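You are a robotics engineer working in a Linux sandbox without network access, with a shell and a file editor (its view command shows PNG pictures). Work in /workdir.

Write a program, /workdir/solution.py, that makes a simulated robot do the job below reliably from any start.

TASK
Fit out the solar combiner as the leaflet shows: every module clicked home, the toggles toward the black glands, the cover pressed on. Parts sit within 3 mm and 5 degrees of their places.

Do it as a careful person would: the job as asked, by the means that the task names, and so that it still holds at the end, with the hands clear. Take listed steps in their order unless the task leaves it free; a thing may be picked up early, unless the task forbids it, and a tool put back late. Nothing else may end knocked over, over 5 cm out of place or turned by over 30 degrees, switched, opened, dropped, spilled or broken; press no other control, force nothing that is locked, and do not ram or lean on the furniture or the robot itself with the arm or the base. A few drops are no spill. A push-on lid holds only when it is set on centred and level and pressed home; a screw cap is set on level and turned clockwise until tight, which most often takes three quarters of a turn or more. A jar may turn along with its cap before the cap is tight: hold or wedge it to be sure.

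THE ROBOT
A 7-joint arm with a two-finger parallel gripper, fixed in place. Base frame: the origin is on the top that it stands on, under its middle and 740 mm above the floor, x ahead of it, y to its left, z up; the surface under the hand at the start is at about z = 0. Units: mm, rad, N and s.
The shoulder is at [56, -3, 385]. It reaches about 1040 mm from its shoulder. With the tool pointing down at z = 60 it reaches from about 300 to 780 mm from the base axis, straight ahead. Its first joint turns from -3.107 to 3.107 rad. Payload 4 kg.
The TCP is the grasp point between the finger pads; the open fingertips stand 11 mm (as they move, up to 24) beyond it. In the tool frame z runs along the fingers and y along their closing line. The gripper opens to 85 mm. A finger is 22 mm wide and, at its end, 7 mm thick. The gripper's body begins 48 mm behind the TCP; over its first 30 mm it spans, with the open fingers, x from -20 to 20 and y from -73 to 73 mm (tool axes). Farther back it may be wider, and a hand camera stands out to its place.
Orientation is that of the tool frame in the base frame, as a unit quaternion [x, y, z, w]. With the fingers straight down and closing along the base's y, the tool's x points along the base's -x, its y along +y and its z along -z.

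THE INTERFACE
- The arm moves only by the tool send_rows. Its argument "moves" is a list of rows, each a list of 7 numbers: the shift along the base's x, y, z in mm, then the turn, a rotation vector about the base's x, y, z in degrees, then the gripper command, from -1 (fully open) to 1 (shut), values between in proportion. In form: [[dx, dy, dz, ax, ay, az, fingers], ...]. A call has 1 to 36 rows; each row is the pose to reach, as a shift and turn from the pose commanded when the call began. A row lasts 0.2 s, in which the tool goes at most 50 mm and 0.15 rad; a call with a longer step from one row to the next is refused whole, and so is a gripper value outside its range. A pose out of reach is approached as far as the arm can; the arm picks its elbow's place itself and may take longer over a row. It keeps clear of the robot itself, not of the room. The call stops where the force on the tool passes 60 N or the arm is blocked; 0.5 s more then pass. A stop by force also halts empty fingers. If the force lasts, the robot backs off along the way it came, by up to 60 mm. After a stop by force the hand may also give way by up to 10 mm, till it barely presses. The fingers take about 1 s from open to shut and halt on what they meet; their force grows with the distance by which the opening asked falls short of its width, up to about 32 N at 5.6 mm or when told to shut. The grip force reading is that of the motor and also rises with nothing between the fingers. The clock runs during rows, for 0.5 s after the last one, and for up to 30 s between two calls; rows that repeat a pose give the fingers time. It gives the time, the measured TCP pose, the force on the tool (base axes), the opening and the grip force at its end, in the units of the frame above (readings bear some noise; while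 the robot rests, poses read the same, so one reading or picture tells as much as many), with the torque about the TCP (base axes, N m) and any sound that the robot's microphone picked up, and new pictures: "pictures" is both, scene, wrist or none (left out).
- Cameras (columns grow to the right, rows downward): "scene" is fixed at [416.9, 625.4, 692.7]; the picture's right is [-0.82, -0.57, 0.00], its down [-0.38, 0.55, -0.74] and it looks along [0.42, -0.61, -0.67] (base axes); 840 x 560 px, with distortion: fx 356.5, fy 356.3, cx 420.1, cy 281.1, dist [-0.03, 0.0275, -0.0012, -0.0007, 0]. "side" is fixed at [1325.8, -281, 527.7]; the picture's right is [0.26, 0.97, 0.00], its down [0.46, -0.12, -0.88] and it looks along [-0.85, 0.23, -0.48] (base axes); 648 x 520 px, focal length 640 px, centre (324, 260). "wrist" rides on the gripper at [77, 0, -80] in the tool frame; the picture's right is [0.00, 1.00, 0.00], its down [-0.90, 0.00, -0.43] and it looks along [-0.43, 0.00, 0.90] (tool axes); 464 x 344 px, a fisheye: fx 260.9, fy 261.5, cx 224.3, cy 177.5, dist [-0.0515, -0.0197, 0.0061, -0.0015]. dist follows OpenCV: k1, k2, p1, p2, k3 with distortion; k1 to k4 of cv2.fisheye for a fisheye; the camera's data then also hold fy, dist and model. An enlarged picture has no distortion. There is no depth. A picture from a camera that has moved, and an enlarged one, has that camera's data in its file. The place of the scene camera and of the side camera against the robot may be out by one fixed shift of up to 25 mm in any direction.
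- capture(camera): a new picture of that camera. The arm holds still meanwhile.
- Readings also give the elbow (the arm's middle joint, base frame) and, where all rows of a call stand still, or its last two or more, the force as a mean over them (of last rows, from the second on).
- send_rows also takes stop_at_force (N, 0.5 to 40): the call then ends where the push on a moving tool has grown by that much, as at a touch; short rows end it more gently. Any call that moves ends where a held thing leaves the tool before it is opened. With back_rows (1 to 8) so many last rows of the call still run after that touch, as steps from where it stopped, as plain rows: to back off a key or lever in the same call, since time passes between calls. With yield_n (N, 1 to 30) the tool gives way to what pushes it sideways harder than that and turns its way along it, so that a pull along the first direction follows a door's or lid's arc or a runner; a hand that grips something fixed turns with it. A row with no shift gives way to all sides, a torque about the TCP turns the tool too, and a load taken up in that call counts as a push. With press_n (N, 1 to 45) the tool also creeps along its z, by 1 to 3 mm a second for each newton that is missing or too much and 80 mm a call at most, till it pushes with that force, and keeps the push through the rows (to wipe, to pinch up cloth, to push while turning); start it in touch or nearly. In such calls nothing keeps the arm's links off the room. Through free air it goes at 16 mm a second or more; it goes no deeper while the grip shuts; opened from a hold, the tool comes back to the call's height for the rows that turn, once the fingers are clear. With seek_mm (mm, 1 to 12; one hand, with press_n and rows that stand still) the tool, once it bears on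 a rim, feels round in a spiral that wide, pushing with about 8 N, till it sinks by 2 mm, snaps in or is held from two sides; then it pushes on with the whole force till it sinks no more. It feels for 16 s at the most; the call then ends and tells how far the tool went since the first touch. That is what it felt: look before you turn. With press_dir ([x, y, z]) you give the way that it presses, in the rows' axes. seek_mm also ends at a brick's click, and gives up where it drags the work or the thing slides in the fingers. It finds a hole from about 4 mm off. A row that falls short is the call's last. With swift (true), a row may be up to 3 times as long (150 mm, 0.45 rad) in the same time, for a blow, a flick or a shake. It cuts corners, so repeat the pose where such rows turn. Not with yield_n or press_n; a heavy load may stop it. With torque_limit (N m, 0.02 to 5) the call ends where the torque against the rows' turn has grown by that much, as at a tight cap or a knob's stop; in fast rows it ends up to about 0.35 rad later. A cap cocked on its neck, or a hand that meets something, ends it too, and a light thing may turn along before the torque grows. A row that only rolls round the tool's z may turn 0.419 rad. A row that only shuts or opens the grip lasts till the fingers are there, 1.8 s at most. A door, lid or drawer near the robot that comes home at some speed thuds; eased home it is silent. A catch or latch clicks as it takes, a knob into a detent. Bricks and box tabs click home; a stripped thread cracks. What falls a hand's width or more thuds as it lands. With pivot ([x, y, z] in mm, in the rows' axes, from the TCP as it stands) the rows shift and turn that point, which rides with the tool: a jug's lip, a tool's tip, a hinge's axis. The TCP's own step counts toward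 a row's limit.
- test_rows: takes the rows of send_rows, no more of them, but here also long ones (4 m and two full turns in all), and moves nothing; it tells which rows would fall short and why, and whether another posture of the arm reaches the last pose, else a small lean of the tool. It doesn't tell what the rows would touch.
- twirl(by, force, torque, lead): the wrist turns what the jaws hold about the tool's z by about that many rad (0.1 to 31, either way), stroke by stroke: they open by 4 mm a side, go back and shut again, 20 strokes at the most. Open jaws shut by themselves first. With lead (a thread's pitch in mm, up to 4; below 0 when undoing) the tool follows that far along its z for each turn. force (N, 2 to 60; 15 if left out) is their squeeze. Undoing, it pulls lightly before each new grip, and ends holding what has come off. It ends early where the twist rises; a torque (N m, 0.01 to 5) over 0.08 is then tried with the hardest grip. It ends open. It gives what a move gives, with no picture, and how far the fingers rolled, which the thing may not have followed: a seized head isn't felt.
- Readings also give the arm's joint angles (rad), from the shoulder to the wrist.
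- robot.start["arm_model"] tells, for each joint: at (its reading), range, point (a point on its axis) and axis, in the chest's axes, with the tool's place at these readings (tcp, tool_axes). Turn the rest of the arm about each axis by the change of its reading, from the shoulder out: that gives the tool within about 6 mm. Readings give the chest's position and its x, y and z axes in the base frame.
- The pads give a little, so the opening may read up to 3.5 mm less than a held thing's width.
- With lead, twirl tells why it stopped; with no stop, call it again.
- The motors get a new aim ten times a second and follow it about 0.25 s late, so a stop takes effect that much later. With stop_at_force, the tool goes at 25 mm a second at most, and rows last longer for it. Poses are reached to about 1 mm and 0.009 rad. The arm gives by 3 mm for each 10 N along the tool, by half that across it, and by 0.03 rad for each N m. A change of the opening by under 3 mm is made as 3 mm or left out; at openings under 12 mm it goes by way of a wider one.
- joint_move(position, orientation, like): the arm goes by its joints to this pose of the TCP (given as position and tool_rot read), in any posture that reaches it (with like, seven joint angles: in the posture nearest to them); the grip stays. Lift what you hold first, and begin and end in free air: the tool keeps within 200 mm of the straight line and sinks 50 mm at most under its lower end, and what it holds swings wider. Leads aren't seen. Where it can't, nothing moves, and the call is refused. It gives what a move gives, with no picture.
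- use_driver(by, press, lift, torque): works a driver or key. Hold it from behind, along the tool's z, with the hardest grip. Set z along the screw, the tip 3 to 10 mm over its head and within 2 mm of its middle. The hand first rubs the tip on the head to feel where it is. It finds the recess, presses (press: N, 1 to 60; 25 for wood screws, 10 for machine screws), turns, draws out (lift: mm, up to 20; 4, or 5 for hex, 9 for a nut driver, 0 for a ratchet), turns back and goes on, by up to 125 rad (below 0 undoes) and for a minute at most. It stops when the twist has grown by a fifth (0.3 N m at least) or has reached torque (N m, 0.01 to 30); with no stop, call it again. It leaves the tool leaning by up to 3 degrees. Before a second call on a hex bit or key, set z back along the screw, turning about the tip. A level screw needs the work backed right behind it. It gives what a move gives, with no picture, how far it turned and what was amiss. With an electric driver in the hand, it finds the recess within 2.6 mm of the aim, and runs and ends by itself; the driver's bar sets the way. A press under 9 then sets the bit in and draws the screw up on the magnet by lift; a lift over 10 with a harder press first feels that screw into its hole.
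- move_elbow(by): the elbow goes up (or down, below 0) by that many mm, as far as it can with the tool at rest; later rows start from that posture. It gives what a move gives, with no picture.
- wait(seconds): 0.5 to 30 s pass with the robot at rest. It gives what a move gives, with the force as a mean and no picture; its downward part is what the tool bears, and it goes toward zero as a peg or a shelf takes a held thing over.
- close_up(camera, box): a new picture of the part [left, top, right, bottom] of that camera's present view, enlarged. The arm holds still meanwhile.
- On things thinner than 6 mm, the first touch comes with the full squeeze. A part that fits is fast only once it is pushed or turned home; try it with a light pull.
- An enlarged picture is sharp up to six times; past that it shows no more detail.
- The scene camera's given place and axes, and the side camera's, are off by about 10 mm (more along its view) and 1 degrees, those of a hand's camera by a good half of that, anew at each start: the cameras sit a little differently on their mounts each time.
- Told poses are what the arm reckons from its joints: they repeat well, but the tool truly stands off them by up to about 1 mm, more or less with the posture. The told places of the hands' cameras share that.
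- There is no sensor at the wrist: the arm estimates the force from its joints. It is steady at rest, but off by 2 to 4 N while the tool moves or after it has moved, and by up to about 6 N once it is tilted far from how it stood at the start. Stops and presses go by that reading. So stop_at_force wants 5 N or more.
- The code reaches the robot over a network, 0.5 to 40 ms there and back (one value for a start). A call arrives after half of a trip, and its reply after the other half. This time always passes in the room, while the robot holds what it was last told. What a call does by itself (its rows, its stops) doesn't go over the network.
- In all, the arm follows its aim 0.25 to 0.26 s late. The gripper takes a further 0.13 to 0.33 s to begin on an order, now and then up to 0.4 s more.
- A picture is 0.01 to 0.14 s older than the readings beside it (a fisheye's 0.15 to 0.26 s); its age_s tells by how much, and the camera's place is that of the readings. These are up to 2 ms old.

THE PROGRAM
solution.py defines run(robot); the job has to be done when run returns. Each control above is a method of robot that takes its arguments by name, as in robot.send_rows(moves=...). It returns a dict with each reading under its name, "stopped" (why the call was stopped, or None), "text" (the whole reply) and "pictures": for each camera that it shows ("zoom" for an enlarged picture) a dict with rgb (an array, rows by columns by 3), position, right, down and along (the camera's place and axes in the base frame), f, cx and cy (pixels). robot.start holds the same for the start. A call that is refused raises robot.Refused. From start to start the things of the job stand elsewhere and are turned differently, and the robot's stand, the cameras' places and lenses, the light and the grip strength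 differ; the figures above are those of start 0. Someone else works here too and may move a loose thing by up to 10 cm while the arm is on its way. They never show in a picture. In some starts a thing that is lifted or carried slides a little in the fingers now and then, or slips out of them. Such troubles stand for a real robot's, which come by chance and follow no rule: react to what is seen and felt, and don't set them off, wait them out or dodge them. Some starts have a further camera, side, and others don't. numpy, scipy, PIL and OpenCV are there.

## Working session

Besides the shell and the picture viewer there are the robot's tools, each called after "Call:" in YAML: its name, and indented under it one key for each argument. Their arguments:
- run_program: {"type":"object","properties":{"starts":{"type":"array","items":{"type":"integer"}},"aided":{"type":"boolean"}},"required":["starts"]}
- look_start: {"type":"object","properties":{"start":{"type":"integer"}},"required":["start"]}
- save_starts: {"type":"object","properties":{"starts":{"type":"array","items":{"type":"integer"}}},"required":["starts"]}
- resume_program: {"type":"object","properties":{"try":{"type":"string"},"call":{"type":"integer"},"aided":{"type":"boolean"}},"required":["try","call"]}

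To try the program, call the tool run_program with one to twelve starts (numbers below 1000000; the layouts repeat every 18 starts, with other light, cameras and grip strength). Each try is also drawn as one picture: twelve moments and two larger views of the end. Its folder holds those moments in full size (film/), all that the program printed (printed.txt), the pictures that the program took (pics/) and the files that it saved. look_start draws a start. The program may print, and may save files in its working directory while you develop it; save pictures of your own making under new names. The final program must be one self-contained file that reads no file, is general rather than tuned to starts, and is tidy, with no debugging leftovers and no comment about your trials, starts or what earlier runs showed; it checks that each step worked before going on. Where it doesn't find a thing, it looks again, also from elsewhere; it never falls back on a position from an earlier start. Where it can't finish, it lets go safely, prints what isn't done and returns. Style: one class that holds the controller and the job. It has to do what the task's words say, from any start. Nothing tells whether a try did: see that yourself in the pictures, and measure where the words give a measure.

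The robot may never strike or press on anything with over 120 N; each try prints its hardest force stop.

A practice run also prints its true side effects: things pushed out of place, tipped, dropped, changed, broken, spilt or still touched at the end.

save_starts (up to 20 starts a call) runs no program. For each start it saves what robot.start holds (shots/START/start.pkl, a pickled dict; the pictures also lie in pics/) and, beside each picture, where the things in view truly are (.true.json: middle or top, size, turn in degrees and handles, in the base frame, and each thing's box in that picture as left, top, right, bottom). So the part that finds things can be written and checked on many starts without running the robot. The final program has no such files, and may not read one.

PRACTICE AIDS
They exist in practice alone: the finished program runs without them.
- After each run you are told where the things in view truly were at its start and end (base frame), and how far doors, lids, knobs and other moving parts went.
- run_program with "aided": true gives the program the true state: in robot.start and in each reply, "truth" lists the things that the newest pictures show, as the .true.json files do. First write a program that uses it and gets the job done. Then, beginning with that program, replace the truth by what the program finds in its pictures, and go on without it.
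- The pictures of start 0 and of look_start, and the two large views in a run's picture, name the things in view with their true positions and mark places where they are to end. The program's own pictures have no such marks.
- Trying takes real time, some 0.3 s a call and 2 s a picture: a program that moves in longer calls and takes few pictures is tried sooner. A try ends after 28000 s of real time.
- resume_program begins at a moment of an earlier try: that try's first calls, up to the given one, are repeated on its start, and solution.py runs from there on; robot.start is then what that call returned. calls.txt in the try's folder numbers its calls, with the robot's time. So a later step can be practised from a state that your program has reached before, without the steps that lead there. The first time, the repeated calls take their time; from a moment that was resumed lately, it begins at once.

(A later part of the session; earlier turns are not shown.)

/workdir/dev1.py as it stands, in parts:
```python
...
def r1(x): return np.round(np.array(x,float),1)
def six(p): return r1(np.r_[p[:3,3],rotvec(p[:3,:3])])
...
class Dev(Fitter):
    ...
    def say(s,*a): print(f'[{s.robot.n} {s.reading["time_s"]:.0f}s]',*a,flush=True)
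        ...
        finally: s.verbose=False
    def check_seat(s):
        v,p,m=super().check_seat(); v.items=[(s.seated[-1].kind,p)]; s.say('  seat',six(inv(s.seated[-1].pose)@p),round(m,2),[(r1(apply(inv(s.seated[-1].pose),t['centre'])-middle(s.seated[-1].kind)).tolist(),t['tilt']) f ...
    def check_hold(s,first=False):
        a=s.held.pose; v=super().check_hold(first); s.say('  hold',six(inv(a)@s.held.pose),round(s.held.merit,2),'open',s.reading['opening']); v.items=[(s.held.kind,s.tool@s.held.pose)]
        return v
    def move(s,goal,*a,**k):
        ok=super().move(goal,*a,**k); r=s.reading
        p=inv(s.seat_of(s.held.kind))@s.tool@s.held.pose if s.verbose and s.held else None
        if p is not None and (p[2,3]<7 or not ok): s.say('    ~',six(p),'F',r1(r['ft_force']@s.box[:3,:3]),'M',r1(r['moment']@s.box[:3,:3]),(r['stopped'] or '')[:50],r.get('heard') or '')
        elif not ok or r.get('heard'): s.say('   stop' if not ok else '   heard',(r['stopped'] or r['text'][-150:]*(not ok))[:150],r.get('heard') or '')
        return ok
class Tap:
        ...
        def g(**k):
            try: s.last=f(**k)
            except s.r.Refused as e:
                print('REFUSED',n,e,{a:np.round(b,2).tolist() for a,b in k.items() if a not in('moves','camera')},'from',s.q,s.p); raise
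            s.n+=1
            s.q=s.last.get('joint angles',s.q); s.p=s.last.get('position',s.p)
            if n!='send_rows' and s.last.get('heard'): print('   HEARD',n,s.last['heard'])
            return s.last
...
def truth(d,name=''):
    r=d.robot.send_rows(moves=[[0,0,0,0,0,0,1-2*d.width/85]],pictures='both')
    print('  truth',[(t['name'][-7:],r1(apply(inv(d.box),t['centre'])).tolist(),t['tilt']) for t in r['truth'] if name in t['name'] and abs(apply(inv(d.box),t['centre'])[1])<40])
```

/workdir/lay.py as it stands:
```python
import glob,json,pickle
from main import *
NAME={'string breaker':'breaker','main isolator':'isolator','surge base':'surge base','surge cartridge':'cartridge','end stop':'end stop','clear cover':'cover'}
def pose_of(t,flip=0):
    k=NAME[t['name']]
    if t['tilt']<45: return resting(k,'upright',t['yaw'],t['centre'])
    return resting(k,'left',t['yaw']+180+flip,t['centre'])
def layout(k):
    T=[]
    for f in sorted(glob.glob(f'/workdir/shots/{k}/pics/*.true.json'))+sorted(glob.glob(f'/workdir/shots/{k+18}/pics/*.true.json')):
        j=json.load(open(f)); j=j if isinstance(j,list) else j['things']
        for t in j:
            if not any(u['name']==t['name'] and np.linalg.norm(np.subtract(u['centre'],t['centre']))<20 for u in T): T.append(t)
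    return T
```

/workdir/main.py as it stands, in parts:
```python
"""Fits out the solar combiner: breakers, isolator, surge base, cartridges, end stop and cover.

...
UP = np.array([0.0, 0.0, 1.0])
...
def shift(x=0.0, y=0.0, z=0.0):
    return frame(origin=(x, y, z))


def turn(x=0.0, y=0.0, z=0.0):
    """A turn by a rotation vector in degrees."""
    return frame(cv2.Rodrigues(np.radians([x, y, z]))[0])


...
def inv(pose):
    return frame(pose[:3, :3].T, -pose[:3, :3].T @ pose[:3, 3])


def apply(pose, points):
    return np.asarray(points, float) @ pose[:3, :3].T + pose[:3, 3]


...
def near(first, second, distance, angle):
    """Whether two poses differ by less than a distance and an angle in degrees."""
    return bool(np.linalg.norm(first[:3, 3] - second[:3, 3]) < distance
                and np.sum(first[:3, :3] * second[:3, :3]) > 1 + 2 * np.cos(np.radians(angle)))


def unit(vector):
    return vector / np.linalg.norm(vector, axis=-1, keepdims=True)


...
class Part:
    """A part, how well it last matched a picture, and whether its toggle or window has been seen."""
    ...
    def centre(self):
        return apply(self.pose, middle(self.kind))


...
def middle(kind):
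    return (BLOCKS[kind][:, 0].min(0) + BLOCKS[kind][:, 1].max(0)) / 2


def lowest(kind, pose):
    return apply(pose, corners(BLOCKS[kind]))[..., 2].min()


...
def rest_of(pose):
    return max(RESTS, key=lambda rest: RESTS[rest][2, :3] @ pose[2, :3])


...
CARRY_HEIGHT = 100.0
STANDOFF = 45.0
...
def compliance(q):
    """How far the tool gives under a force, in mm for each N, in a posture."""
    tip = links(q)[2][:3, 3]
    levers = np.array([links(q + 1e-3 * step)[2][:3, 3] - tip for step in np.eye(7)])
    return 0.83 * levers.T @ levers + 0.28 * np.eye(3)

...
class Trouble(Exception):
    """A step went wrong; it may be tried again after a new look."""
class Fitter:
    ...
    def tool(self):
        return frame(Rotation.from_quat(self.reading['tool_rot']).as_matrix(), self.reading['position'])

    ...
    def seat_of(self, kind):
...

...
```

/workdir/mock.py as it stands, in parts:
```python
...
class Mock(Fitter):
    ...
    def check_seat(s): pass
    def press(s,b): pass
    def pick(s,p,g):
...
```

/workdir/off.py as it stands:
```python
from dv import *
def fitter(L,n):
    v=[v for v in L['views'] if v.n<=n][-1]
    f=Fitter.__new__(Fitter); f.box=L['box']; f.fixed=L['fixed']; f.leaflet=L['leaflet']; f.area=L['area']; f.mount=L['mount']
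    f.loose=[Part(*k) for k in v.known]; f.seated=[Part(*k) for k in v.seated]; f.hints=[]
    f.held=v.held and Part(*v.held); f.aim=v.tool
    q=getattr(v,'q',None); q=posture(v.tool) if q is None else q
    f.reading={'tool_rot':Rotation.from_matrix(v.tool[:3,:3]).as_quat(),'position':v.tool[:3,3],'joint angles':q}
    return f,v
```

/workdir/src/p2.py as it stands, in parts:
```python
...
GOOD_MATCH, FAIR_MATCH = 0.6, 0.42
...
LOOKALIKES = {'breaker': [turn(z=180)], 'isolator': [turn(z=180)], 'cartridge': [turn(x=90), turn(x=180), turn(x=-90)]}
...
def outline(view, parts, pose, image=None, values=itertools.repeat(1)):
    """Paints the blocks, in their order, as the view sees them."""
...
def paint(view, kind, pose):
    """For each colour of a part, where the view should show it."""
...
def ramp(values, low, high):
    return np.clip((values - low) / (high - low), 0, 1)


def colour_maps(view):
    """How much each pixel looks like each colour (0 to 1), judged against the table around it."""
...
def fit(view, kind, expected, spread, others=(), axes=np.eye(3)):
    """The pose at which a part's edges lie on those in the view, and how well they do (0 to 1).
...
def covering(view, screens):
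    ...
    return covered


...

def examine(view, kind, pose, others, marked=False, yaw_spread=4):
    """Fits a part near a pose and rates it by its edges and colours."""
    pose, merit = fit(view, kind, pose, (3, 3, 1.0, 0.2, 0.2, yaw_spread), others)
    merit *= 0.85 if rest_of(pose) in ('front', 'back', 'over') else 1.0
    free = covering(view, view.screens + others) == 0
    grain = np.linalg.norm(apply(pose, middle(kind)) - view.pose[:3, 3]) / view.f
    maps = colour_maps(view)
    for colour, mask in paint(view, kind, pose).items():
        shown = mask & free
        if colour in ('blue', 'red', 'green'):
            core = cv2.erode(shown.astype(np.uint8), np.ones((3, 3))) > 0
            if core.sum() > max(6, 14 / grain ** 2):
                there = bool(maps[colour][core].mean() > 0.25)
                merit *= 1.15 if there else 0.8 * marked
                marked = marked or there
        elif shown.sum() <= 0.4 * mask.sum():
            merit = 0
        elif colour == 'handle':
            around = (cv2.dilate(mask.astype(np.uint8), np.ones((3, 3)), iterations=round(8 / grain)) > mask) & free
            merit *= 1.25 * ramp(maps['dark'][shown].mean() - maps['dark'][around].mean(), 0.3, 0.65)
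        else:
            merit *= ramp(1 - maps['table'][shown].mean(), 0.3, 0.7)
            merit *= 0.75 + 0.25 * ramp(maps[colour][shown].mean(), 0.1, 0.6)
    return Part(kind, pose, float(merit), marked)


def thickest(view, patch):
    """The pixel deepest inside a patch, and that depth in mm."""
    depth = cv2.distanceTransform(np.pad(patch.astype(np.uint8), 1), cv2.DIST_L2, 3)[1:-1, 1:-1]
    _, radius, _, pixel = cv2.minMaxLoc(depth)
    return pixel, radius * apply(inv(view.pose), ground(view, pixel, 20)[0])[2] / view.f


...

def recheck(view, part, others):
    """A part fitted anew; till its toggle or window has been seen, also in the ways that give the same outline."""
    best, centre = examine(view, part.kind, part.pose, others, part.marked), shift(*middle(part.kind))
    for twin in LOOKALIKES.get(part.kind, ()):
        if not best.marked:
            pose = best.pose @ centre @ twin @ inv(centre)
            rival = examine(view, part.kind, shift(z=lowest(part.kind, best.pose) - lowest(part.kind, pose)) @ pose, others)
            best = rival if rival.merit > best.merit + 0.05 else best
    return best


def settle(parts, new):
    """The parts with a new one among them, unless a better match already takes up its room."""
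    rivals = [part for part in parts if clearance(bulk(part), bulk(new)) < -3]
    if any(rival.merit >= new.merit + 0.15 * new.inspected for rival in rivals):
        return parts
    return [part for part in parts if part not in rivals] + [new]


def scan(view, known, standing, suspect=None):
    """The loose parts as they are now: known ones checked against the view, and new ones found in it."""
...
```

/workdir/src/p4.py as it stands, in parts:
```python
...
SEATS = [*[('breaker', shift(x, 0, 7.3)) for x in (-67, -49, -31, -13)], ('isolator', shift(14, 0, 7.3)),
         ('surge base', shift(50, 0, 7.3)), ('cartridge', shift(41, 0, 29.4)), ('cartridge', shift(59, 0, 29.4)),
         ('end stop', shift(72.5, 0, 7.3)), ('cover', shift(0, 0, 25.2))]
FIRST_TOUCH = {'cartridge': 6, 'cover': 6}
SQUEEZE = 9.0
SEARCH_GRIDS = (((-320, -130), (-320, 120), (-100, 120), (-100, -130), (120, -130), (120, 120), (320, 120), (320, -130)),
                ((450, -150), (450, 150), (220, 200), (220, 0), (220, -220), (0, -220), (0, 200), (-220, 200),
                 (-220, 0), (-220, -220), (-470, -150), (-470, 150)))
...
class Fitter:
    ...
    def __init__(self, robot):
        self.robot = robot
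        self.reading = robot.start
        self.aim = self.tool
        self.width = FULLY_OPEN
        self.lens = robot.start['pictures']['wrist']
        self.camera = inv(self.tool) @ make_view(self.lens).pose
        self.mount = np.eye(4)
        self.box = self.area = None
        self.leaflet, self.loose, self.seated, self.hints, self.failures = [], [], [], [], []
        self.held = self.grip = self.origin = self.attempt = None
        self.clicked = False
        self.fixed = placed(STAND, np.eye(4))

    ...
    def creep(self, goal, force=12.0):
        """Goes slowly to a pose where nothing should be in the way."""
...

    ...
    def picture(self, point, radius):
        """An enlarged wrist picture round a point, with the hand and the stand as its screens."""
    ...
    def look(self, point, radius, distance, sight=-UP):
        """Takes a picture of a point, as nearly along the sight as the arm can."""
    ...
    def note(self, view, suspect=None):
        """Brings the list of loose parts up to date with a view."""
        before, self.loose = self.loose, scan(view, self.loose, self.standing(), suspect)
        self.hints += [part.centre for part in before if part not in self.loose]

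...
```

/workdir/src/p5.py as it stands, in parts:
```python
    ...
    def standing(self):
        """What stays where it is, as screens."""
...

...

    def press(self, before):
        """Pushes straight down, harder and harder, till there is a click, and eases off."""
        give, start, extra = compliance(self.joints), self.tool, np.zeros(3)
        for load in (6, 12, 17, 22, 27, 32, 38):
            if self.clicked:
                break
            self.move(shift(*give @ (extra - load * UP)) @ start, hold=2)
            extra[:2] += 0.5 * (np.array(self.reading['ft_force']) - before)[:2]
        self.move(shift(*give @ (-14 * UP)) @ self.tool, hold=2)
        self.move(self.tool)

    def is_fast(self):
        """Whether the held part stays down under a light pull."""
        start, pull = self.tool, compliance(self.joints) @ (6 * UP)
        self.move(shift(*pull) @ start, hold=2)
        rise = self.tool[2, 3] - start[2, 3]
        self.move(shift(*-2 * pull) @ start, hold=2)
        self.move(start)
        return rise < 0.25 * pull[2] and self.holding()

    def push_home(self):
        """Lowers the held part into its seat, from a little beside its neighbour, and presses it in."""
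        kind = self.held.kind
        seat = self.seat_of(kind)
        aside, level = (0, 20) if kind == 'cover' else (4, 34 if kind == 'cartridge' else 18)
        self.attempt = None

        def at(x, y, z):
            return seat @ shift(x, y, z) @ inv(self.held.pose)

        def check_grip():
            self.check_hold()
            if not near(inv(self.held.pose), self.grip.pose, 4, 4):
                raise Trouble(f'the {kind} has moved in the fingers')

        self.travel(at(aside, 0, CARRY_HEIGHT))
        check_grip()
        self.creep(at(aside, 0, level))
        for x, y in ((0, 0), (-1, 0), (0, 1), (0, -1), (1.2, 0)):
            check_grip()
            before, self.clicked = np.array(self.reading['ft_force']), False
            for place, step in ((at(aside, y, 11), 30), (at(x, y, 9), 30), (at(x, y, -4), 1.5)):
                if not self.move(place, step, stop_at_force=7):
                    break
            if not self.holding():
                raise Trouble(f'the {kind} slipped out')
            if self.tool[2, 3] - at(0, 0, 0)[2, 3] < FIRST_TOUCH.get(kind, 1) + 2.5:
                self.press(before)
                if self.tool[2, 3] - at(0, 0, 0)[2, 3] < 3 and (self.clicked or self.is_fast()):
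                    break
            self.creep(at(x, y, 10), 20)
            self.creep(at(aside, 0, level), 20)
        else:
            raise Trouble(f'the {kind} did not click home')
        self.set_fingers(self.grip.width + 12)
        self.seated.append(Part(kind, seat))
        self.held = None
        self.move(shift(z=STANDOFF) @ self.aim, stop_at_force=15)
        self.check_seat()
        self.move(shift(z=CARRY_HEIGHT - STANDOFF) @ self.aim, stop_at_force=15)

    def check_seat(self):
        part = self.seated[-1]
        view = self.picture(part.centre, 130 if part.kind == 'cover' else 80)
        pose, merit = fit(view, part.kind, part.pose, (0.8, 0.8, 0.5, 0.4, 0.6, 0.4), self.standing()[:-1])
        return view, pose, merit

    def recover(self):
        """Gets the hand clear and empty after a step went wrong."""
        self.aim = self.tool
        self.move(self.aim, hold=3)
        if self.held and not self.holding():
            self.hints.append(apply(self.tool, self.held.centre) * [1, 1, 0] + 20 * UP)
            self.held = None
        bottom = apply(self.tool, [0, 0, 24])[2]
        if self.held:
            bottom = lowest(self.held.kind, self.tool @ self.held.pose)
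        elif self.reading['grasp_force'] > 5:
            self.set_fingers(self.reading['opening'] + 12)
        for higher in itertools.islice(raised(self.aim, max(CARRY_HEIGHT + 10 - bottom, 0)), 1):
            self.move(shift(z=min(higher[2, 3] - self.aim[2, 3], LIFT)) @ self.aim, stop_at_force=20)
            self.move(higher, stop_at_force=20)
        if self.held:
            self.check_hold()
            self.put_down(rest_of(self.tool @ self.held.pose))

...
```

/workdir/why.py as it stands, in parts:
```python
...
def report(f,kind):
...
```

```bash
cd /workdir && sed -n '/^\[44[0-9] /,/^\[52[0-9] /p' runs/027_start36/out.txt | cut -c1-170 | head -30; echo; sed -n '/^\[64[0-9] /,/^\[71[0-9] /p' runs/027_start36/out.txt | cut -c1-150 | head -60; cat > t18.py <<'E'
from why import *
for k in (3,):
    m=mock.Mock(k,np.random.default_rng(0),0); m.seated=[Part(a,m.box@b) for a,b in SEATS[:7]]
    for flip in (0,180):
      m.loose=[p for p in mock.Mock(k,np.random.default_rng(0),0).loose if p.kind in('end stop','cover') or p.kind=='cartridge' and p.centre[0]>700]
      for p in m.loose:
        if p.kind=='cartridge': p.pose=shift(*p.centre)@turn(z=flip)@shift(*-p.centre)@p.pose
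      print([(p.kind,p.centre.round()) for p in m.loose]); report(m,'cartridge')
E
python3 t18.py
```

```text
[441 807s]   hold [0. 0. 0. 0. 0. 0.] 0.73 open 44.8
[445 850s]   hold [0. 0. 0. 0. 0. 0.] 0.74 open 44.8
[446 854s]    stop stopped in row 10: the force on the tool changed by as much as was asked; the commanded pose now lies on the row's line, as far along as the tool got 
[451 864s] PICK cartr:up(623,-266)0.77* w 45 tilt 0
[466 889s]   hold [-0.  -0.3 -0.1  0.  -0.  -0. ] 0.73 open 44.8
[466 889s] push_home
[469 894s]   hold [0. 0. 0. 0. 0. 0.] 0.8 open 44.8
[472 899s]   hold [0. 0. 0. 0. 0. 0.] 0.77 open 44.8
[475 904s]     ~ [-0.5 -0.7  6.3 -0.2 -0.2  0. ] F [ 0.6 -0.8  2.2] M [ 0.1 -0.  -0. ] stopped in row 6: the force on the tool changed by 
[476 906s]     ~ [-0.5 -0.7  6.3 -0.3  0.1  0. ] F [-0.9 -1.8  5.3] M [ 0.1  0.  -0. ]  
[477 907s]     ~ [-0.5 -0.6  5.8 -0.2  0.1  0. ] F [-0.4  0.4 10.7] M [ 0.1  0.1 -0. ]  
[478 908s]     ~ [-0.4 -0.5  5.4 -0.3  0.3 -0.1] F [-1.4 -0.3 12. ] M [-0.   0.1 -0. ]  
[479 910s]     ~ [-0.2 -0.7  4.3 -0.3  0.3  0. ] F [-0.8  0.5 15.9] M [ 0.  0. -0.]  
[480 911s]     ~ [ 0.9 -0.5 -0.4 -0.2  0.2  0. ] F [-2.2 -2.9  9.2] M [ 0.1 -0.   0. ]  
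[481 912s]     ~ [ 0.9 -0.5 -0.5 -0.1  0.3  0. ] F [-2.1 -1.4 13.6] M [ 0.1 -0.1 -0. ]  
[482 914s]     ~ [ 0.9 -0.5 -0.5  0.   0.2  0. ] F [-1.7  1.4 20.9] M [ 0.2 -0.1 -0. ]  
[483 915s]     ~ [ 0.9 -0.6 -0.5 -0.1  0.5  0. ] F [-0.5 -2.5 13.8] M [-0.1 -0.1 -0.1]  
[484 916s]     ~ [ 1.5 -0.3 -0.3 -0.1  0.5  0.1] F [-0.6 -1.9  2.8] M [-0.1 -0.1  0. ]  
[485 918s]     ~ [ 2.  -0.2  2.3  0.2  0.7  0.1] F [ 0.7 -0.8  0.7] M [ 0. -0. -0.]  
[486 919s]     ~ [ 2.  -0.2 -0.5 -0.   0.9  0.1] F [ 0.3 -1.4 10.8] M [-0.1 -0.1 -0. ]  
[487 920s]     ~ [ 2.1 -0.2 -0.4  0.2  0.7  0.1] F [ 0.1 -0.1  1.2] M [-0.1 -0.1 -0. ]  
[491 924s]   hold [0. 0. 0. 0. 0. 0.] 0.77 open 44.8
[494 930s]     ~ [-0.3 -0.7  6.4 -0.   0.   0.1] F [ 0.1 -1.2  1.1] M [-0.1 -0.  -0.1] stopped in row 5: the force on the tool changed by 
[495 931s]     ~ [-0.3 -0.7  6.4 -0.2  0.2  0.1] F [-0.4 -3.1  4.6] M [-0.1 -0.  -0.1]  
[496 932s]     ~ [-0.3 -0.7  5.9 -0.1  0.4  0.1] F [ 0.1 -1.  10.5] M [-0.1  0.1 -0.1]  
[497 933s]     ~ [-0.3 -0.6  5.1 -0.1  0.6  0. ] F [-1.4 -0.3 13. ] M [-0.2  0.1 -0.1]  
[498 935s]     ~ [-0.3 -0.6  4.3 -0.1  0.6  0. ] F [-1.1  0.4 16.4] M [-0.1  0.1 -0.1]  
[499 936s]     ~ [ 1.3 -0.1 -0.7 -0.   0.4  0.1] F [-3.5 -2.  10.8] M [ 0.2 -0.3  0.1]  
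[500 937s]     ~ [ 1.3 -0.1 -0.8 -0.   0.4  0.1] F [-3.1 -2.1 13.8] M [ 0.2 -0.3  0.1]  
[501 939s]     ~ [ 1.3 -0.3 -0.8 -0.1  0.3  0.1] F [-2.   1.2 21.1] M [ 0.2 -0.4  0.1]  

[640 1180s]     ~ [-0.8 -0.6 -2.9 -0.3  0.5 -0.1] F [-2.  -0.5 18.7] M [ 0.1 -0.3 -0.1]  
[641 1181s]     ~ [-0.8 -0.6 -2.9 -0.4  0.4 -0.1] F [-0.7 -0.8 23.1] M [ 0.1 -0.4 -0.1]  
[642 1183s]     ~ [-0.9 -0.6 -2.9 -0.4  0.5  0. ] F [-1.  -1.  27.2] M [ 0.1 -0.4 -0.1]  
[643 1184s]     ~ [-0.9 -0.6 -2.9 -0.4  0.6  0. ] F [-1.4 -1.1 31.2] M [ 0.2 -0.4 -0.1]  
[644 1185s]     ~ [-1.1 -0.6 -3.1 -0.5  0.8  0. ] F [-1.5 -0.6 37.1] M [ 0.2 -0.3 -0.1]  
[645 1186s]     ~ [-1.1 -0.2 -3.1 -0.4  1.1  0. ] F [-2.  -0.7 16.4] M [ 0.2 -0.3 -0.1]  
[646 1188s]     ~ [-0.7 -0.2 -3.  -0.4  1.1  0. ] F [-0.5 -1.5  4.1] M [ 0.1 -0.3 -0.1]  
[647 1189s]     ~ [-1.4 -1.   0.2 -0.4  1.1  0. ] F [-0.4  0.6  0.6] M [-0.1 -0.1 -0.2]  
[648 1190s]     ~ [-0.9 -0.6 -3.  -0.5  1.3  0. ] F [-1.1  1.2 12.9] M [-0.1 -0.3 -0.1]  
[649 1191s]     ~ [-0.4 -0.6 -2.9 -0.5  0.9  0. ] F [-0.9 -0.1  2.5] M [-0.  -0.3 -0.1]  
[653 1196s]   hold [0. 0. 0. 0. 0. 0.] 0.6 open 44.8
[654 1198s]     ~ [ 4.6  1.2 18.5  0.1 -0.2  0. ] F [-1.2  1.1  2.4] M [-0.  -0.2  0.1] stopped in row 1: the force on the tool changed by 
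[658 1202s]   hold [ 1.9  0.1  1.4  0.  -1.8  0. ] 0.78 open 44.8
[661 1208s]     ~ [-0.8 -0.9  4.9 -0.   0.2  0.1] F [-0.5  1.3  3.1] M [-0.1 -0.2 -0.1] stopped in row 7: the force on the tool changed by 
[662 1209s]     ~ [-0.9 -0.8  4.8  0.   0.4  0.1] F [-0.8  1.2  7.1] M [-0.  -0.2 -0.1]  
[663 1210s]     ~ [-0.9 -0.9  4.4 -0.2  0.6  0.1] F [-0.6  2.4 12.5] M [-0.1 -0.1 -0. ]  
[664 1212s]     ~ [-0.6 -0.8  3.7 -0.4  0.6  0.2] F [-0.3  1.1 14.9] M [-0.2  0.   0. ]  
[665 1213s]     ~ [-0.5 -0.8  3.2 -0.7  0.6  0.2] F [ 0.8 -0.6 17.6] M [-0.2  0.2 -0. ]  
[666 1214s]     ~ [ 0.9 -0.6 -1.7 -0.7  0.5  0.2] F [-0.6 -2.  12.6] M [-0.1 -0.1 -0. ]  
[667 1216s]     ~ [ 1.  -0.7 -1.7 -0.7  0.5  0.2] F [ 0.2 -1.2 17. ] M [-0.  -0.1 -0. ]  
[668 1217s]     ~ [ 1.  -0.6 -1.7 -0.6  0.7  0.2] F [ 0.2 -0.8 23.4] M [ 0.  -0.1 -0. ]  
[669 1218s]     ~ [ 1.  -0.7 -1.7 -0.7  0.9  0.3] F [-0.6  2.1 16.5] M [ 0.1 -0.2 -0.1]  
[670 1219s]     ~ [ 1.1 -0.8 -1.6 -0.8  1.   0.3] F [ 0.3 -1.4  3.5] M [ 0.2 -0.1 -0. ]  
[671 1221s]     ~ [ 0.9 -1.3  0.4 -0.7  1.   0.3] F [0.5 0.8 2.1] M [ 0.1 -0.1 -0. ]  
[672 1222s]     ~ [ 0.5 -1.3 -1.6 -0.9  1.3  0.3] F [-1.2  0.2 12.7] M [ 0.2 -0.1 -0. ]  
[673 1223s]     ~ [ 1.3 -1.2 -1.6 -0.8  1.   0.3] F [-1.1  0.4  2.5] M [-0.  -0.3 -0.1]  
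[677 1228s]   hold [0. 0. 0. 0. 0. 0.] 0.78 open 45.1
[680 1234s]     ~ [ 1.3 -1.1 -1.7 -0.2  0.1 -0. ] F [-1.6  2.   7.4] M [-0.1 -0.5 -0.1]  
[681 1235s]     ~ [ 1.4 -1.1 -1.7 -0.5  0.2 -0.2] F [-2.5  1.7  6.9] M [-0.3 -0.4 -0.1]  
[682 1236s]     ~ [ 1.4 -1.1 -1.7 -0.7  0.3 -0.2] F [-1.5  0.7 13.5] M [-0.2 -0.4 -0.1]  
[683 1238s]     ~ [ 1.4 -1.1 -1.8 -0.7  0.3 -0.2] F [-1.1  1.6 18.2] M [-0.2 -0.5 -0.1]  
[684 1239s]     ~ [ 1.4 -1.1 -1.8 -0.7  0.4 -0.1] F [-1.6 -0.6 21.6] M [-0.1 -0.5 -0.1]  
[685 1240s]     ~ [ 1.4 -1.1 -1.8 -0.7  0.4 -0.1] F [-0.9  0.2 26.2] M [-0.1 -0.5 -0.1]  
[686 1242s]     ~ [ 1.3 -1.1 -1.8 -0.7  0.6 -0.1] F [-1.5  0.4 30.2] M [-0.  -0.5 -0.1]  
[687 1243s]     ~ [ 0.8 -1.  -2.1 -0.7  0.6 -0.1] F [-1.7 -0.4 35.3] M [ 0.  -0.5 -0.1]  
[688 1244s]     ~ [ 0.7 -1.1 -2.1 -0.7  1.   0. ] F [-3.5  2.  15. ] M [ 0.1 -0.4 -0.1]  
[689 1245s]     ~ [ 1.4 -1.2 -2.1 -0.6  0.9  0. ] F [-2.3  3.5  3.1] M [-0.3 -0.5 -0.1]  
[690 1247s]     ~ [ 1.4 -1.2  0.2 -0.4  0.9 -0.1] F [-1.1  4.7 -0.1] M [-0.2 -0.3 -0.1]  
[691 1248s]     ~ [ 1.2 -1.4 -2.1 -0.7  1.1 -0.1] F [-0.2  1.5 12. ] M [ 0.2 -0.2 -0. ]  
[692 1249s]     ~ [ 1.2 -1.4 -2.1 -0.6  1.  -0.1] F [-0.9  2.5  2.5] M [ 0.  -0.1 -0. ]  
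Trouble: the cartridge did not click home.
[699 1264s]   hold [0. 0. 0. 0. 0. 0.] 0.7 open 45.1
[699 1264s] put_down upright
[702 1277s]   hold [0. 0. 0. 0. 0. 0.] 0.73 open 44.8
[706 1304s]   hold [0. 0. 0. 0. 0. 0.] 0.68 open 44.8
[712 1363s] PICK cartr:up(665,117)1.04* w 45 tilt 0
[('cartridge', array([774., 130.,   9.])), ('end stop', array([676., 264.,   5.])), ('cover', array([619., 386.,  38.]))]
cartridge left [774.   130.     8.85] r 725.7382448238483 hx 7.0 hz -173.0 box [ 237.52 -207.94    8.85] 9
 spots [(np.float64(570.9097036125509), np.float64(-99.39601064333512)), (np.float64(528.483296741358), np.float64(-141.82241751452796)), (np.float64(613.3361104837437), np.float64(-56.969603772142264)), (np.float64(486.05688987016515), np.float64(-184.2488243857208)), (np.float64(443.6304829989723), np.float64(-226.67523125691366)), (np.float64(655.7625173549366), np.float64(-14.543196900949425)), (np.float64(443.6304829989723), np.float64(-141.82241751452796)), (np.float64(401.20407612777944), np.float64(-184.2488243857208)), (np.float64(358.7776692565866), np.float64(-141.82241751452796)), (np.float64(486.05688987016515), np.float64(-99.39601064333512))]
  upright {'OK': 13, 'handtable0': 3, 'hand0@15': 1, 'hand0@11': 1}
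    stages [(45, 76, True), (45, 82, True), (45, 82, True), (45, 0, False), (45, 72, True), (45, 92, True)]
  left {'OK': 32, 'reach': 71, 'handtable0': 3, 'hand0@15': 1, 'hand0@11': 1}
    stages [(45, 118, True), (45, 120, True), (45, 119, True), (45, 118, True), (45, 116, True), (45, 110, True)]
[('cartridge', array([774., 130.,   9.])), ('end stop', array([676., 264.,   5.])), ('cover', array([619., 386.,  38.]))]
cartridge left [774.   130.     8.85] r 725.7382448238483 hx -173.0 hz 6.999999999999993 box [ 237.52 -207.94    8.85] 9
 spots [(np.float64(570.9097036125509), np.float64(-99.39601064333512)), (np.float64(528.483296741358), np.float64(-141.82241751452796)), (np.float64(613.3361104837437), np.float64(-56.969603772142264)), (np.float64(486.05688987016515), np.float64(-184.2488243857208)), (np.float64(443.6304829989723), np.float64(-226.67523125691366)), (np.float64(655.7625173549366), np.float64(-14.543196900949425)), (np.float64(443.6304829989723), np.float64(-141.82241751452796)), (np.float64(401.20407612777944), np.float64(-184.2488243857208)), (np.float64(358.7776692565866), np.float64(-141.82241751452796)), (np.float64(486.05688987016515), np.float64(-99.39601064333512))]
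  upright {'reach': 18}
  left {'reach': 71, 'OK': 32, 'handtable0': 4, 'hand0@11': 1}
    stages [(45, 118, True), (45, 118, True), (45, 119, True), (45, 117, True), (45, 118, True), (45, 111, True)]
```

```bash
cd /workdir && for r in runs/026_* runs/027_*; do echo -n "$r: "; grep -e 'SEATED' -e 'click *$' -e 'snap' $r/out.txt | sed -e 's/.*SEATED \(...\).*/\1;/' -e 's/.*\(click\|snap\).*/\1/' | tr '\n' ' '; echo; done; sed -n '/^\[50[2-9] /,/^\[60[0-9] /p' runs/027_start36/out.txt | cut -c1-130 | head -50
```

```text
runs/026_start1: snap bre; snap bre; snap bre; snap bre; snap iso; snap sur; snap car; snap car; snap end; snap cov; 
runs/026_start10: snap bre; snap bre; snap bre; snap bre; snap iso; snap sur; snap car; snap car; snap end; snap cov; 
runs/026_start15: snap bre; snap bre; snap bre; snap bre; snap iso; snap sur; snap car; 
runs/026_start2: snap bre; snap bre; snap bre; snap bre; snap iso; snap sur; snap car; snap car; snap end; snap cov; 
runs/027_start36: snap bre; snap bre; snap bre; snap bre; snap iso; snap sur; snap car; snap car; snap end; snap cov; 
runs/027_start39: snap bre; snap bre; snap bre; snap bre; snap iso; snap sur; snap car; 
runs/027_start41: snap bre; snap bre; snap bre; snap bre; 
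runs/027_start42: snap bre; snap bre; snap bre; snap bre; snap iso; snap sur; 
runs/027_start43: snap bre; snap bre; snap bre; 
runs/027_start44: snap bre; snap bre; snap bre; snap bre; snap iso; snap sur; 
runs/027_start45: snap bre; snap bre; snap bre; snap bre; snap iso; snap sur; snap car; snap car; snap end; 
runs/027_start47: snap bre; snap bre; snap bre; snap bre; snap iso; snap sur; snap car; snap snap car; snap end; snap cov; 
runs/027_start48: snap bre; snap bre; 
runs/027_start50: 
runs/027_start51: snap bre; snap bre; snap bre; snap bre; snap iso; snap sur; snap car; 
runs/027_start52: snap bre; snap bre; snap bre; snap bre; snap iso; snap sur; snap car; snap car; snap end; 
[502 940s]     ~ [ 1.3 -0.2 -0.8 -0.1  0.3  0.2] F [-2.2 -3.3 13.8] M [ 0.2 -0.3  0. ]  
[503 941s]     ~ [ 1.4 -0.2 -0.7 -0.2  0.1  0.2] F [-2.3 -3.9  1.4] M [ 0.  -0.3  0.1]  
[504 942s]     ~ [ 1.2 -0.2  1.9 -0.   0.   0.3] F [-1.  -3.8 -0.8] M [ 0.1 -0.3 -0.1]  
[505 944s]     ~ [ 1.  -0.1 -0.7 -0.1  0.3  0.2] F [-1.3 -4.  11.1] M [ 0.3 -0.2  0. ]  
[506 945s]     ~ [ 1.1 -0.1 -0.6 -0.2  0.1  0.2] F [-1.1 -4.2  1.5] M [ 0.1 -0.2 -0. ]  
[510 950s]   hold [0. 0. 0. 0. 0. 0.] 0.79 open 44.8
[511 952s]     ~ [ 3.9  1.4 21.4  0.1  0.1 -0.3] F [-0.9 -0.2  4.2] M [ 0.2 -0.3 -0. ] stopped in row 1: the force on the tool cha
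[512 953s]     ~ [ 3.3  1.3 20.7  0.9 -0.2  0. ] F [0.1 0.3 2.8] M [0.  0.  0.1] stopped in row 2: the force on the tool changed b
Trouble: the hand did not get through (stopped in row 2: the force on the tool changed by as much as was asked; the commanded pose
[517 960s]   hold [0. 0. 0. 0. 0. 0.] 0.74 open 44.8
[517 960s] put_down upright
[520 964s]   hold [0. 0. 0. 0. 0. 0.] 0.67 open 44.8
[524 971s]   hold [0. 0. 0. 0. 0. 0.] 0.72 open 44.8
[525 974s]    stop stopped in row 10: the force on the tool changed by as much as was asked; the commanded pose now lies on the ro
[530 984s] PICK cartr:up(623,-265)1.04* w 45 tilt 0
[544 1006s]   hold [-0.  -0.2  0.2  0.  -0.  -0. ] 0.75 open 44.8
[544 1006s] push_home
[547 1010s]   hold [0. 0. 0. 0. 0. 0.] 0.76 open 44.8
[550 1015s]   hold [0. 0. 0. 0. 0. 0.] 0.74 open 44.8
[553 1020s]     ~ [-0.7 -0.4  6.2  0.  -0.1 -0.2] F [-2.5 -1.8 -0.3] M [-0.  -0.3  0. ] stopped in row 6: the force on the tool ch
[554 1022s]     ~ [-0.7 -0.5  6.2 -0.1  0.1 -0.2] F [-3.7 -2.3  2.8] M [ 0.  -0.2 -0. ]  
[555 1023s]     ~ [-0.6 -0.5  5.7 -0.1  0.3 -0.2] F [-1.7 -0.3  8.4] M [ 0.  -0.3  0. ]  
[556 1024s]     ~ [-0.6 -0.6  5.1 -0.2  0.4 -0.2] F [-3.1 -0.6 11.6] M [-0.  -0.4  0. ]  
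[557 1026s]     ~ [-0.6 -0.5  4.6 -0.2  0.1 -0. ] F [-0.7 -0.1 15.5] M [-0.  -0.4  0. ]  
[558 1027s]     ~ [-0.7 -0.3 -0.1 -0.2  0.2 -0. ] F [-2.1 -2.  11.3] M [ 0.  -0.4  0. ]  snap
[559 1028s]     ~ [-0.7 -0.3 -0.2 -0.4  0.6  0.2] F [-2.1 -2.4 13.5] M [ 0.1 -0.4 -0.2]  
[560 1030s]     ~ [-0.6 -0.4 -0.1 -0.4  0.7  0.3] F [-3.1 -2.3  1.7] M [-0.  -0.3 -0.1]  
[561 1031s]     ~ [ 0.1  0.4 -0.1 -0.3  0.8  0.3] F [-1.8  0.7  0.9] M [-0.2 -0.4 -0. ]  
[564 1035s]   seat [-0.1 -0.  -0.1 -0.   0.1 -0. ] 0.87 [([-0.1, -0.1, 0.4], 1)]
[565 1038s] SEATED cartridge
[565 1038s] PICK cartr:le(665,117)0.83* w 45 tilt 45
[580 1075s]   hold [ 0.  -0.2  0.  -0.   0.  -0. ] 0.87 open 44.8
[580 1075s] put_down upright
[584 1090s]   hold [0. 0. 0. 0. 0. 0.] 0.78 open 44.8
[588 1097s]   hold [0. 0. 0. 0. 0. 0.] 0.73 open 44.8
[589 1100s]    stop stopped in row 10: the force on the tool changed by as much as was asked; the commanded pose now lies on the r
[594 1110s] PICK cartr:up(667,117)0.93* w 45 tilt 0
[609 1134s]   hold [-1.6 -0.1 -2.4  0.  -1.6  0. ] 0.91 open 44.8
```

```bash
cd /workdir && cat > solution.py <<'E'
import sys; sys.path.insert(0,'/workdir')
from dev1 import *
import dev1
def job(d):
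    d.check_hold(); seat=d.seat_of('cartridge')
    at=lambda x,y,z: seat@shift(x,y,z)@inv(d.held.pose)
    print('q',d.joints,'give',np.round(d.box[:3,:3].T@compliance(d.joints)@d.box[:3,:3],2).tolist())
    for x,y in ((0,0),(-1,0),(1,0),(2,0),(3,0),(-0.5,1),(-0.5,-1),(0,0)):
        d.verbose=False
        d.move(at(max(x,1),y,14),hold=2); d.move(at(x,y,9),hold=3); print('---',x,y)
        before,d.clicked=np.array(d.reading['ft_force']),False
        d.move(at(x,y,-4),1.5,stop_at_force=7)
        give,start=compliance(d.joints),d.tool; row=[]
        for load in (6,12,17,22,27):
            d.move(shift(*give@(-load*UP))@start,hold=2)
            row.append((r1((inv(seat)@d.tool@d.held.pose)[:3,3]).tolist(),r1((d.reading['ft_force']-before)@d.box[:3,:3]).tolist()))
            if d.clicked: break
        for r in row[-4:]: print('   ',r)
        print('   clicked',d.clicked); truth(d,'cartr')
        d.move(d.tool); d.move(shift(z=22)@d.tool,step=4,hold=2); d.check_hold()
    raise SystemExit if 0 else Trouble('end')
def run(robot): dev1.run(robot,('027_start36',472),job)
E
```

```text
(no output)
```

Call:
resume_program:
  try: "027_start36"
  call: 472
  aided: true

```text
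start 36: the program ran to its end; ended at 1022 s after 105 calls; force stops 0; side effects: cb cart1 is still touched; picture: runs/029_start36/film.png
truly, at the start (base frame, mm): string breaker middle [694.0, -57.0, 36.0], turned 139.0 degrees; string breaker middle [767.0, -79.0, 36.0], turned 155.0 degrees; string breaker middle [683.0, -270.0, 36.0], turned 119.0 degrees; string breaker middle [841.0, -169.0, 36.0], turned 112.0 degrees; main isolator middle [723.0, -346.0, 18.0], turned -42.0 degrees; surge base middle [574.0, -226.0, 18.0], turned 77.0 degrees; surge cartridge middle [443.0, -109.0, 9.0], turned -140.0 degrees; surge cartridge middle [357.0, 91.0, 9.0], turned -54.0 degrees; end stop middle [297.0, 149.0, 5.0], turned -161.0 degrees; clear cover middle [496.0, 224.0, 39.0], turned -110.0 degrees; leaflet middle [315.0, -278.0, 133.0], turned 127.0 degrees
truly, at the end (base frame, mm): string breaker middle [560.0, -72.0, 43.0], turned 135.0 degrees; string breaker middle [547.0, -59.0, 43.0], turned 135.0 degrees; string breaker middle [535.0, -47.0, 43.0], turned 135.0 degrees; string breaker middle [522.0, -34.0, 43.0], turned 135.0 degrees; main isolator middle [503.0, -15.0, 43.0], turned 135.0 degrees; surge base middle [477.0, 11.0, 30.0], turned -45.0 degrees; surge cartridge middle [666.0, 116.0, 9.0], turned -90.0 degrees; surge cartridge middle [481.0, 5.0, 73.0], turned 134.0 degrees; end stop middle [297.0, 149.0, 5.0], turned -161.0 degrees; clear cover middle [496.0, 224.0, 39.0], turned -110.0 degrees; leaflet middle [315.0, -278.0, 133.0], turned 127.0 degrees
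Trouble('end') seated 6 picks 0 troubles 1 cpu 1 wall 57
```

```bash
cd /workdir && cut -c1-150 runs/029_start36/out.txt | head -70
```

```text
[474 901s]   hold [0. 0. 0. 0. 0. 0.] 0.79 open 44.8
q [-0.01  0.72 -0.04  1.96  0.06  0.46  2.28] give [[0.67, 0.03, -0.11], [0.03, 0.68, -0.12], [-0.11, -0.12, 0.44]]
--- 0 0
[477 905s]    stop stopped in row 7: the force on the tool changed by as much as was asked; the commanded pose now lies on the row's line, as far alon
[481 910s]    heard  snap
    ([-0.6, -0.7, 5.7], [-0.6, -1.9, 1.4])
    ([-0.6, -0.7, 5.6], [-0.7, -1.3, 7.5])
    ([-0.6, -0.5, 4.9], [-1.3, -1.3, 10.2])
    ([0.1, -0.7, 0.8], [-2.7, -3.4, 5.4])
   clicked True
  truth [('rtridge', [41.6, -0.8, 51.9], 1)]
[484 914s]    heard  pop
[486 915s]   hold [0. 0. 0. 0. 0. 0.] 0.8 open 44.8
--- -1 0
[489 919s]    stop stopped in row 6: the force on the tool changed by as much as was asked; the commanded pose now lies on the row's line, as far alon
[494 925s]    heard  snap
    ([-1.0, -0.3, 5.6], [-3.8, -0.6, 8.2])
    ([-0.8, -0.7, 5.0], [-3.2, -0.3, 12.4])
    ([-0.8, -0.8, 4.6], [-3.5, -1.7, 14.2])
    ([0.1, -0.7, -0.5], [-3.9, -3.8, 7.9])
   clicked True
  truth [('rtridge', [41.6, -0.8, 50.9], 1)]
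[497 929s]    heard  pop
[499 930s]   hold [0. 0. 0. 0. 0. 0.] 0.79 open 44.8
--- 1 0
[502 935s]    stop stopped in row 10: the force on the tool changed by as much as was asked; the commanded pose now lies on the row's line, as far alo
    ([1.6, -0.4, -0.5], [-2.0, 0.7, 10.4])
    ([1.5, -0.5, -0.5], [-2.3, 0.7, 14.4])
    ([1.6, -0.4, -0.6], [-0.8, 0.1, 18.8])
    ([1.7, -0.5, -0.6], [-0.8, 0.5, 24.9])
   clicked False
  truth [('rtridge', [43.0, -0.8, 50.9], 0)]
[512 946s]   hold [0. 0. 0. 0. 0. 0.] 0.82 open 44.8
--- 2 0
[515 951s]    stop stopped in row 10: the force on the tool changed by as much as was asked; the commanded pose now lies on the row's line, as far alo
    ([1.5, -0.1, -0.5], [0.9, 1.0, 10.0])
    ([1.5, -0.1, -0.5], [0.5, 0.9, 14.0])
    ([1.5, -0.1, -0.6], [1.9, 0.5, 18.3])
    ([1.5, -0.1, -0.6], [2.0, 0.9, 24.4])
   clicked False
  truth [('rtridge', [43.0, -0.8, 50.9], 0)]
[525 961s]   hold [0. 0. 0. 0. 0. 0.] 0.81 open 44.8
--- 3 0
[528 966s]    stop stopped in row 10: the force on the tool changed by as much as was asked; the commanded pose now lies on the row's line, as far alo
    ([3.1, -0.3, -0.6], [-0.6, 1.9, 12.1])
    ([3.1, -0.3, -0.6], [0.9, 1.7, 16.8])
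    ([3.1, -0.3, -0.6], [0.5, 1.5, 20.6])
    ([3.2, -0.4, -0.6], [0.4, 2.0, 26.8])
   clicked False
  truth [('rtridge', [44.4, -0.8, 50.9], 0)]
[538 977s]   hold [0. 0. 0. 0. 0. 0.] 0.77 open 44.8
--- -0.5 1
[541 982s]    stop stopped in row 6: the force on the tool changed by as much as was asked; the commanded pose now lies on the row's line, as far alon
[546 987s]    heard  snap
    ([-0.8, -0.4, 5.5], [-1.3, -0.0, 7.9])
    ([-0.8, -0.6, 4.8], [-0.8, 0.8, 11.2])
    ([-0.7, -0.5, 4.3], [-1.0, 0.3, 13.2])
    ([0.1, -0.6, -0.3], [-1.9, -2.8, 7.4])
   clicked True
  truth [('rtridge', [41.6, -0.8, 50.9], 1)]
[549 991s]    heard  pop
[551 992s]   hold [0. 0. 0. 0. 0. 0.] 0.77 open 44.8
--- -0.5 -1
[554 996s]    stop stopped in row 6: the force on the tool changed by as much as was asked; the commanded pose now lies on the row's line, as far alon
[559 1002s]    heard  snap
    ([-0.6, -0.4, 5.7], [-3.7, 1.2, 7.1])
    ([-0.8, -0.6, 5.1], [-3.4, 1.6, 9.6])
    ([-0.7, -0.4, 4.3], [-3.2, 1.2, 12.2])
    ([0.0, -0.7, -0.6], [-2.7, -0.4, 7.8])
   clicked True
```

```bash
cd /workdir && python3 - <<'E'
s=open('src/p2.py').read()
a=s.index('def examine('); b=s.index('def thickest(')
s=s[:a]+'''def examine(view, kind, pose, others, lenient=False, yaw_spread=4):
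    """Fits a part near a pose and rates it; unless lenient, a toggle or window that fails to show rules it out."""
    pose, merit = fit(view, kind, pose, (3, 3, 1.0, 0.2, 0.2, yaw_spread), others)
    factor, marked = colour_rating(view, kind, pose, others, lenient)
    return Part(kind, pose, merit * factor * (0.85 if rest_of(pose) in ('front', 'back', 'over') else 1.0), marked)


def colour_rating(view, kind, pose, others, lenient):
    """A factor for how well a part's colours show where they should, and whether its toggle or window does."""
    free = covering(view, view.screens + others) == 0
    grain = np.linalg.norm(apply(pose, middle(kind)) - view.pose[:3, 3]) / view.f
    maps, factor, marked = colour_maps(view), 1.0, False
    for colour, mask in paint(view, kind, pose).items():
        shown = mask & free
        if colour in ('blue', 'red', 'green'):
            core = cv2.erode(shown.astype(np.uint8), np.ones((3, 3))) > 0
            if core.sum() > max(6, 14 / grain ** 2):
                marked = bool(maps[colour][core].mean() > 0.25)
                factor *= 1.15 if marked else 0.8 * lenient
        elif shown.sum() <= 0.4 * mask.sum():
            factor = 0
        elif colour == 'handle':
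            around = (cv2.dilate(mask.astype(np.uint8), np.ones((3, 3)), iterations=round(8 / grain)) > mask) & free
            factor *= 1.25 * ramp(maps['dark'][shown].mean() - maps['dark'][around].mean(), 0.3, 0.65)
        else:
            factor *= ramp(1 - maps['table'][shown].mean(), 0.3, 0.7)
            factor *= 0.75 + 0.25 * ramp(maps[colour][shown].mean(), 0.1, 0.6)
    return float(factor), marked


'''+s[b:]
a=s.index('def recheck('); b=s.index('def settle(')
s=s[:a]+'''def recheck(view, part, others):
    """A part fitted anew; where its toggle or window does not show, also in the ways that give the same outline."""
    best = own = examine(view, part.kind, part.pose, others, lenient=part.marked)
    centre = shift(*middle(part.kind))
    for twin in () if own.marked else LOOKALIKES.get(part.kind, ()):
        pose = own.pose @ centre @ twin @ inv(centre)
        rival = examine(view, part.kind, shift(z=lowest(part.kind, own.pose) - lowest(part.kind, pose)) @ pose, others)
        if rival.merit > best.merit + 0.05 and (rival.marked or not part.marked):
            best = rival
    own.marked |= part.marked
    return best


'''+s[b:]
open('src/p2.py','w').write(s)

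s=open('src/p4.py').read()
s=s.replace('''        before, self.loose = self.loose, scan(view, self.loose, self.standing(), suspect)
''','''        before, found = self.loose, scan(view, self.loose, self.standing(), suspect)
        self.loose = [part for part in found if (abs(apply(inv(self.box), part.centre)[:2]) < WORK_AREA).all()]
''')
s=s.replace("SQUEEZE = 9.0\n","SQUEEZE = 9.0\nWORK_AREA = (580, 380)\n")
open('src/p4.py','w').write(s)

s=open('src/p5.py').read()
a=s.index('    def press(self'); b=s.index('    def is_fast(')
s=s[:a]+'''    def press(self, lean):
        """Pushes down, harder and harder and with a lean to one side, till there is a click, and eases off."""
        give, start = compliance(self.joints), self.tool
        for load in (6, 12, 17, 22, 27, 32, 38):
            if self.clicked:
                break
            self.move(shift(*give @ (lean - load * UP)) @ start, hold=2)
        self.move(shift(*give @ (-14 * UP)) @ self.tool, hold=2)
        self.move(self.tool)

'''+s[b:]
s=s.replace('''        aside, level = (0, 20) if kind == 'cover' else (4, 34 if kind == 'cartridge' else 18)
''','''        aside, level = (0, 20) if kind == 'cover' else (4, 34 if kind == 'cartridge' else 18)
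''')
s=s.replace("            before, self.clicked = np.array(self.reading['ft_force']), False\n","            self.clicked = False\n")
s=s.replace("self.press(before)","self.press(lean=-0.6 * aside * seat[:3, 0])")
s=s.replace('''            self.creep(at(x, y, 10), 20)
            self.creep(at(aside, 0, level), 20)
''','''            self.creep(shift(z=at(0, 0, level)[2, 3] - self.tool[2, 3]) @ self.tool, 20)
            self.creep(at(aside, 0, level), 20)
''')
s=s.replace("((0, 0), (-1, 0), (0, 1), (0, -1), (1.2, 0))","((0, 0), (-1, 0), (-0.5, 0.8), (-0.5, -0.8), (1.2, 0))")
a=s.index("        self.check_seat()\n"); b=s.index("    def recover(")
s=s[:a]+'''        self.check_seat()

    def check_seat(self):
        """Looks, if need be from several sides, that the part fitted last is in its place and the right way round."""
        part, others = self.seated[-1], self.standing()[:-1]
        radius = 130 if part.kind == 'cover' else 80
        view = self.picture(part.centre, radius)
        self.move(shift(z=CARRY_HEIGHT - STANDOFF) @ self.aim, stop_at_force=15)
        slants = (unit(self.box[:3, :3] @ [x, y, -1]) for x, y in ((-0.4, 0.3), (-0.2, -0.4), (0, 0)))
        for view in itertools.chain([view], (self.look(part.centre, radius, 280, sight) for sight in slants)):
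            seen = recheck(view, part, others)
            if seen.merit > FAIR_MATCH and near(seen.pose, part.pose, 2.8, 4.5):
                return seen
        self.hints.append(self.seated.pop().centre)
        raise Trouble(f'the {part.kind} is not in its place')

'''+s[b:]
s=s.replace("self.seated.append(Part(kind, seat))","self.seated.append(Part(kind, seat, marked=True))")
open('src/p5.py','w').write(s)
s=open('dev1.py').read()
a=s.index("    def check_seat"); b=s.index("    def check_hold")
s=s[:a]+'''    def check_seat(s):
        n=s.robot.n; p=super().check_seat(); v=s.views[-1]; v.items=[(p.kind,p.pose)]; s.say('  seat',six(inv(s.seated[-1].pose)@p.pose),round(p.merit,2),'calls',s.robot.n-n,[(r1(apply(inv(s.seated[-1].pose),t['centre'])-middle(s.seated[-1].kind)).tolist(),t['tilt']) for t in v.truth or [] if np.linalg.norm(t['centre']-s.seated[-1].centre)<9])
'''+s[b:]
open('dev1.py','w').write(s)
s=open('mock.py').read()
s=s.replace("def press(s,b)","def press(s,**k)")
open('mock.py','w').write(s)
E
./build.sh; cat > t19.py <<'E'
from off import *
import sys
for r in ('026_start1','026_start2','026_start10','026_start15','027_start36','027_start47'):
    L=load(r); last=0; out=[]
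    for v in L['views']:
        if len(v.seated)>last:
            last=len(v.seated); f,_=fitter(L,v.n); part=f.seated[-1]; part.marked=True
            seen=recheck(v,part,f.standing()[:-1]); out.append(f'{part.kind[:3]} {seen.merit:.2f} {np.linalg.norm(seen.pose[:3,3]-part.pose[:3,3]):.1f}')
            if last<10:
                k,s=SEATS[last]; ghost=Part(k,f.box@s,marked=True); g=recheck(v,ghost,f.standing()); out[-1]+=f' (g{g.merit:.2f})'
    print(r,' | '.join(out))
E
python3 t19.py
```

```text
026_start1 bre 0.00 0.3 (g0.00) | bre 0.00 0.4 (g0.00) | bre 0.00 0.5 (g0.00) | bre 0.00 0.4 (g0.00) | iso 0.00 0.3 (g0.00) | sur 0.00 0.4 (g0.00) | car 0.00 0.8 (g0.00) | car 0.00 0.5 (g0.00) | end 0.00 0.7 (g0.00) | cov 0.00 1.0
026_start2 bre 0.00 0.2 (g0.00) | bre 0.00 0.2 (g0.00) | bre 0.00 0.3 (g0.00) | bre 0.00 0.3 (g0.00) | iso 0.00 0.2 (g0.00) | sur 0.00 0.4 (g0.00) | car 0.00 2.0 (g0.00) | car 0.00 1.7 (g0.00) | end 0.00 0.0 (g0.00) | cov 0.00 0.4
026_start10 bre 0.00 0.5 (g0.00) | bre 0.00 0.3 (g0.00) | bre 0.00 0.4 (g0.00) | bre 0.00 0.6 (g0.00) | iso 0.00 0.5 (g0.00) | sur 0.00 0.5 (g0.00) | car 0.00 0.6 (g0.00) | car 0.00 0.5 (g0.00) | end 0.00 0.2 (g0.00) | cov 0.00 0.4
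026_start15 bre 0.00 0.6 (g0.00) | bre 0.00 0.4 (g0.00) | bre 0.00 0.4 (g0.00) | bre 0.00 0.8 (g0.00) | iso 0.00 0.2 (g0.00) | sur 0.00 0.9 (g0.00) | car 0.00 2.0 (g0.00)
027_start36 bre 0.00 0.7 (g0.00) | bre 0.00 0.5 (g0.00) | bre 0.00 0.6 (g0.00) | bre 0.00 0.4 (g0.00) | iso 0.00 0.4 (g0.00) | sur 0.00 0.7 (g0.00) | car 0.00 0.2 (g0.00) | car 0.00 1.3 (g0.00) | end 0.00 0.3 (g0.00) | cov 0.00 0.9
027_start47 bre 0.00 0.3 (g0.00) | bre 0.00 0.2 (g0.00) | bre 0.00 0.2 (g0.00) | bre 0.00 0.5 (g0.00) | iso 0.00 0.3 (g0.00) | sur 0.00 0.4 (g0.00) | car 0.00 0.3 (g0.00) | car 0.00 1.2 (g0.00) | end 0.00 0.8 (g0.00) | cov 0.00 0.9
```

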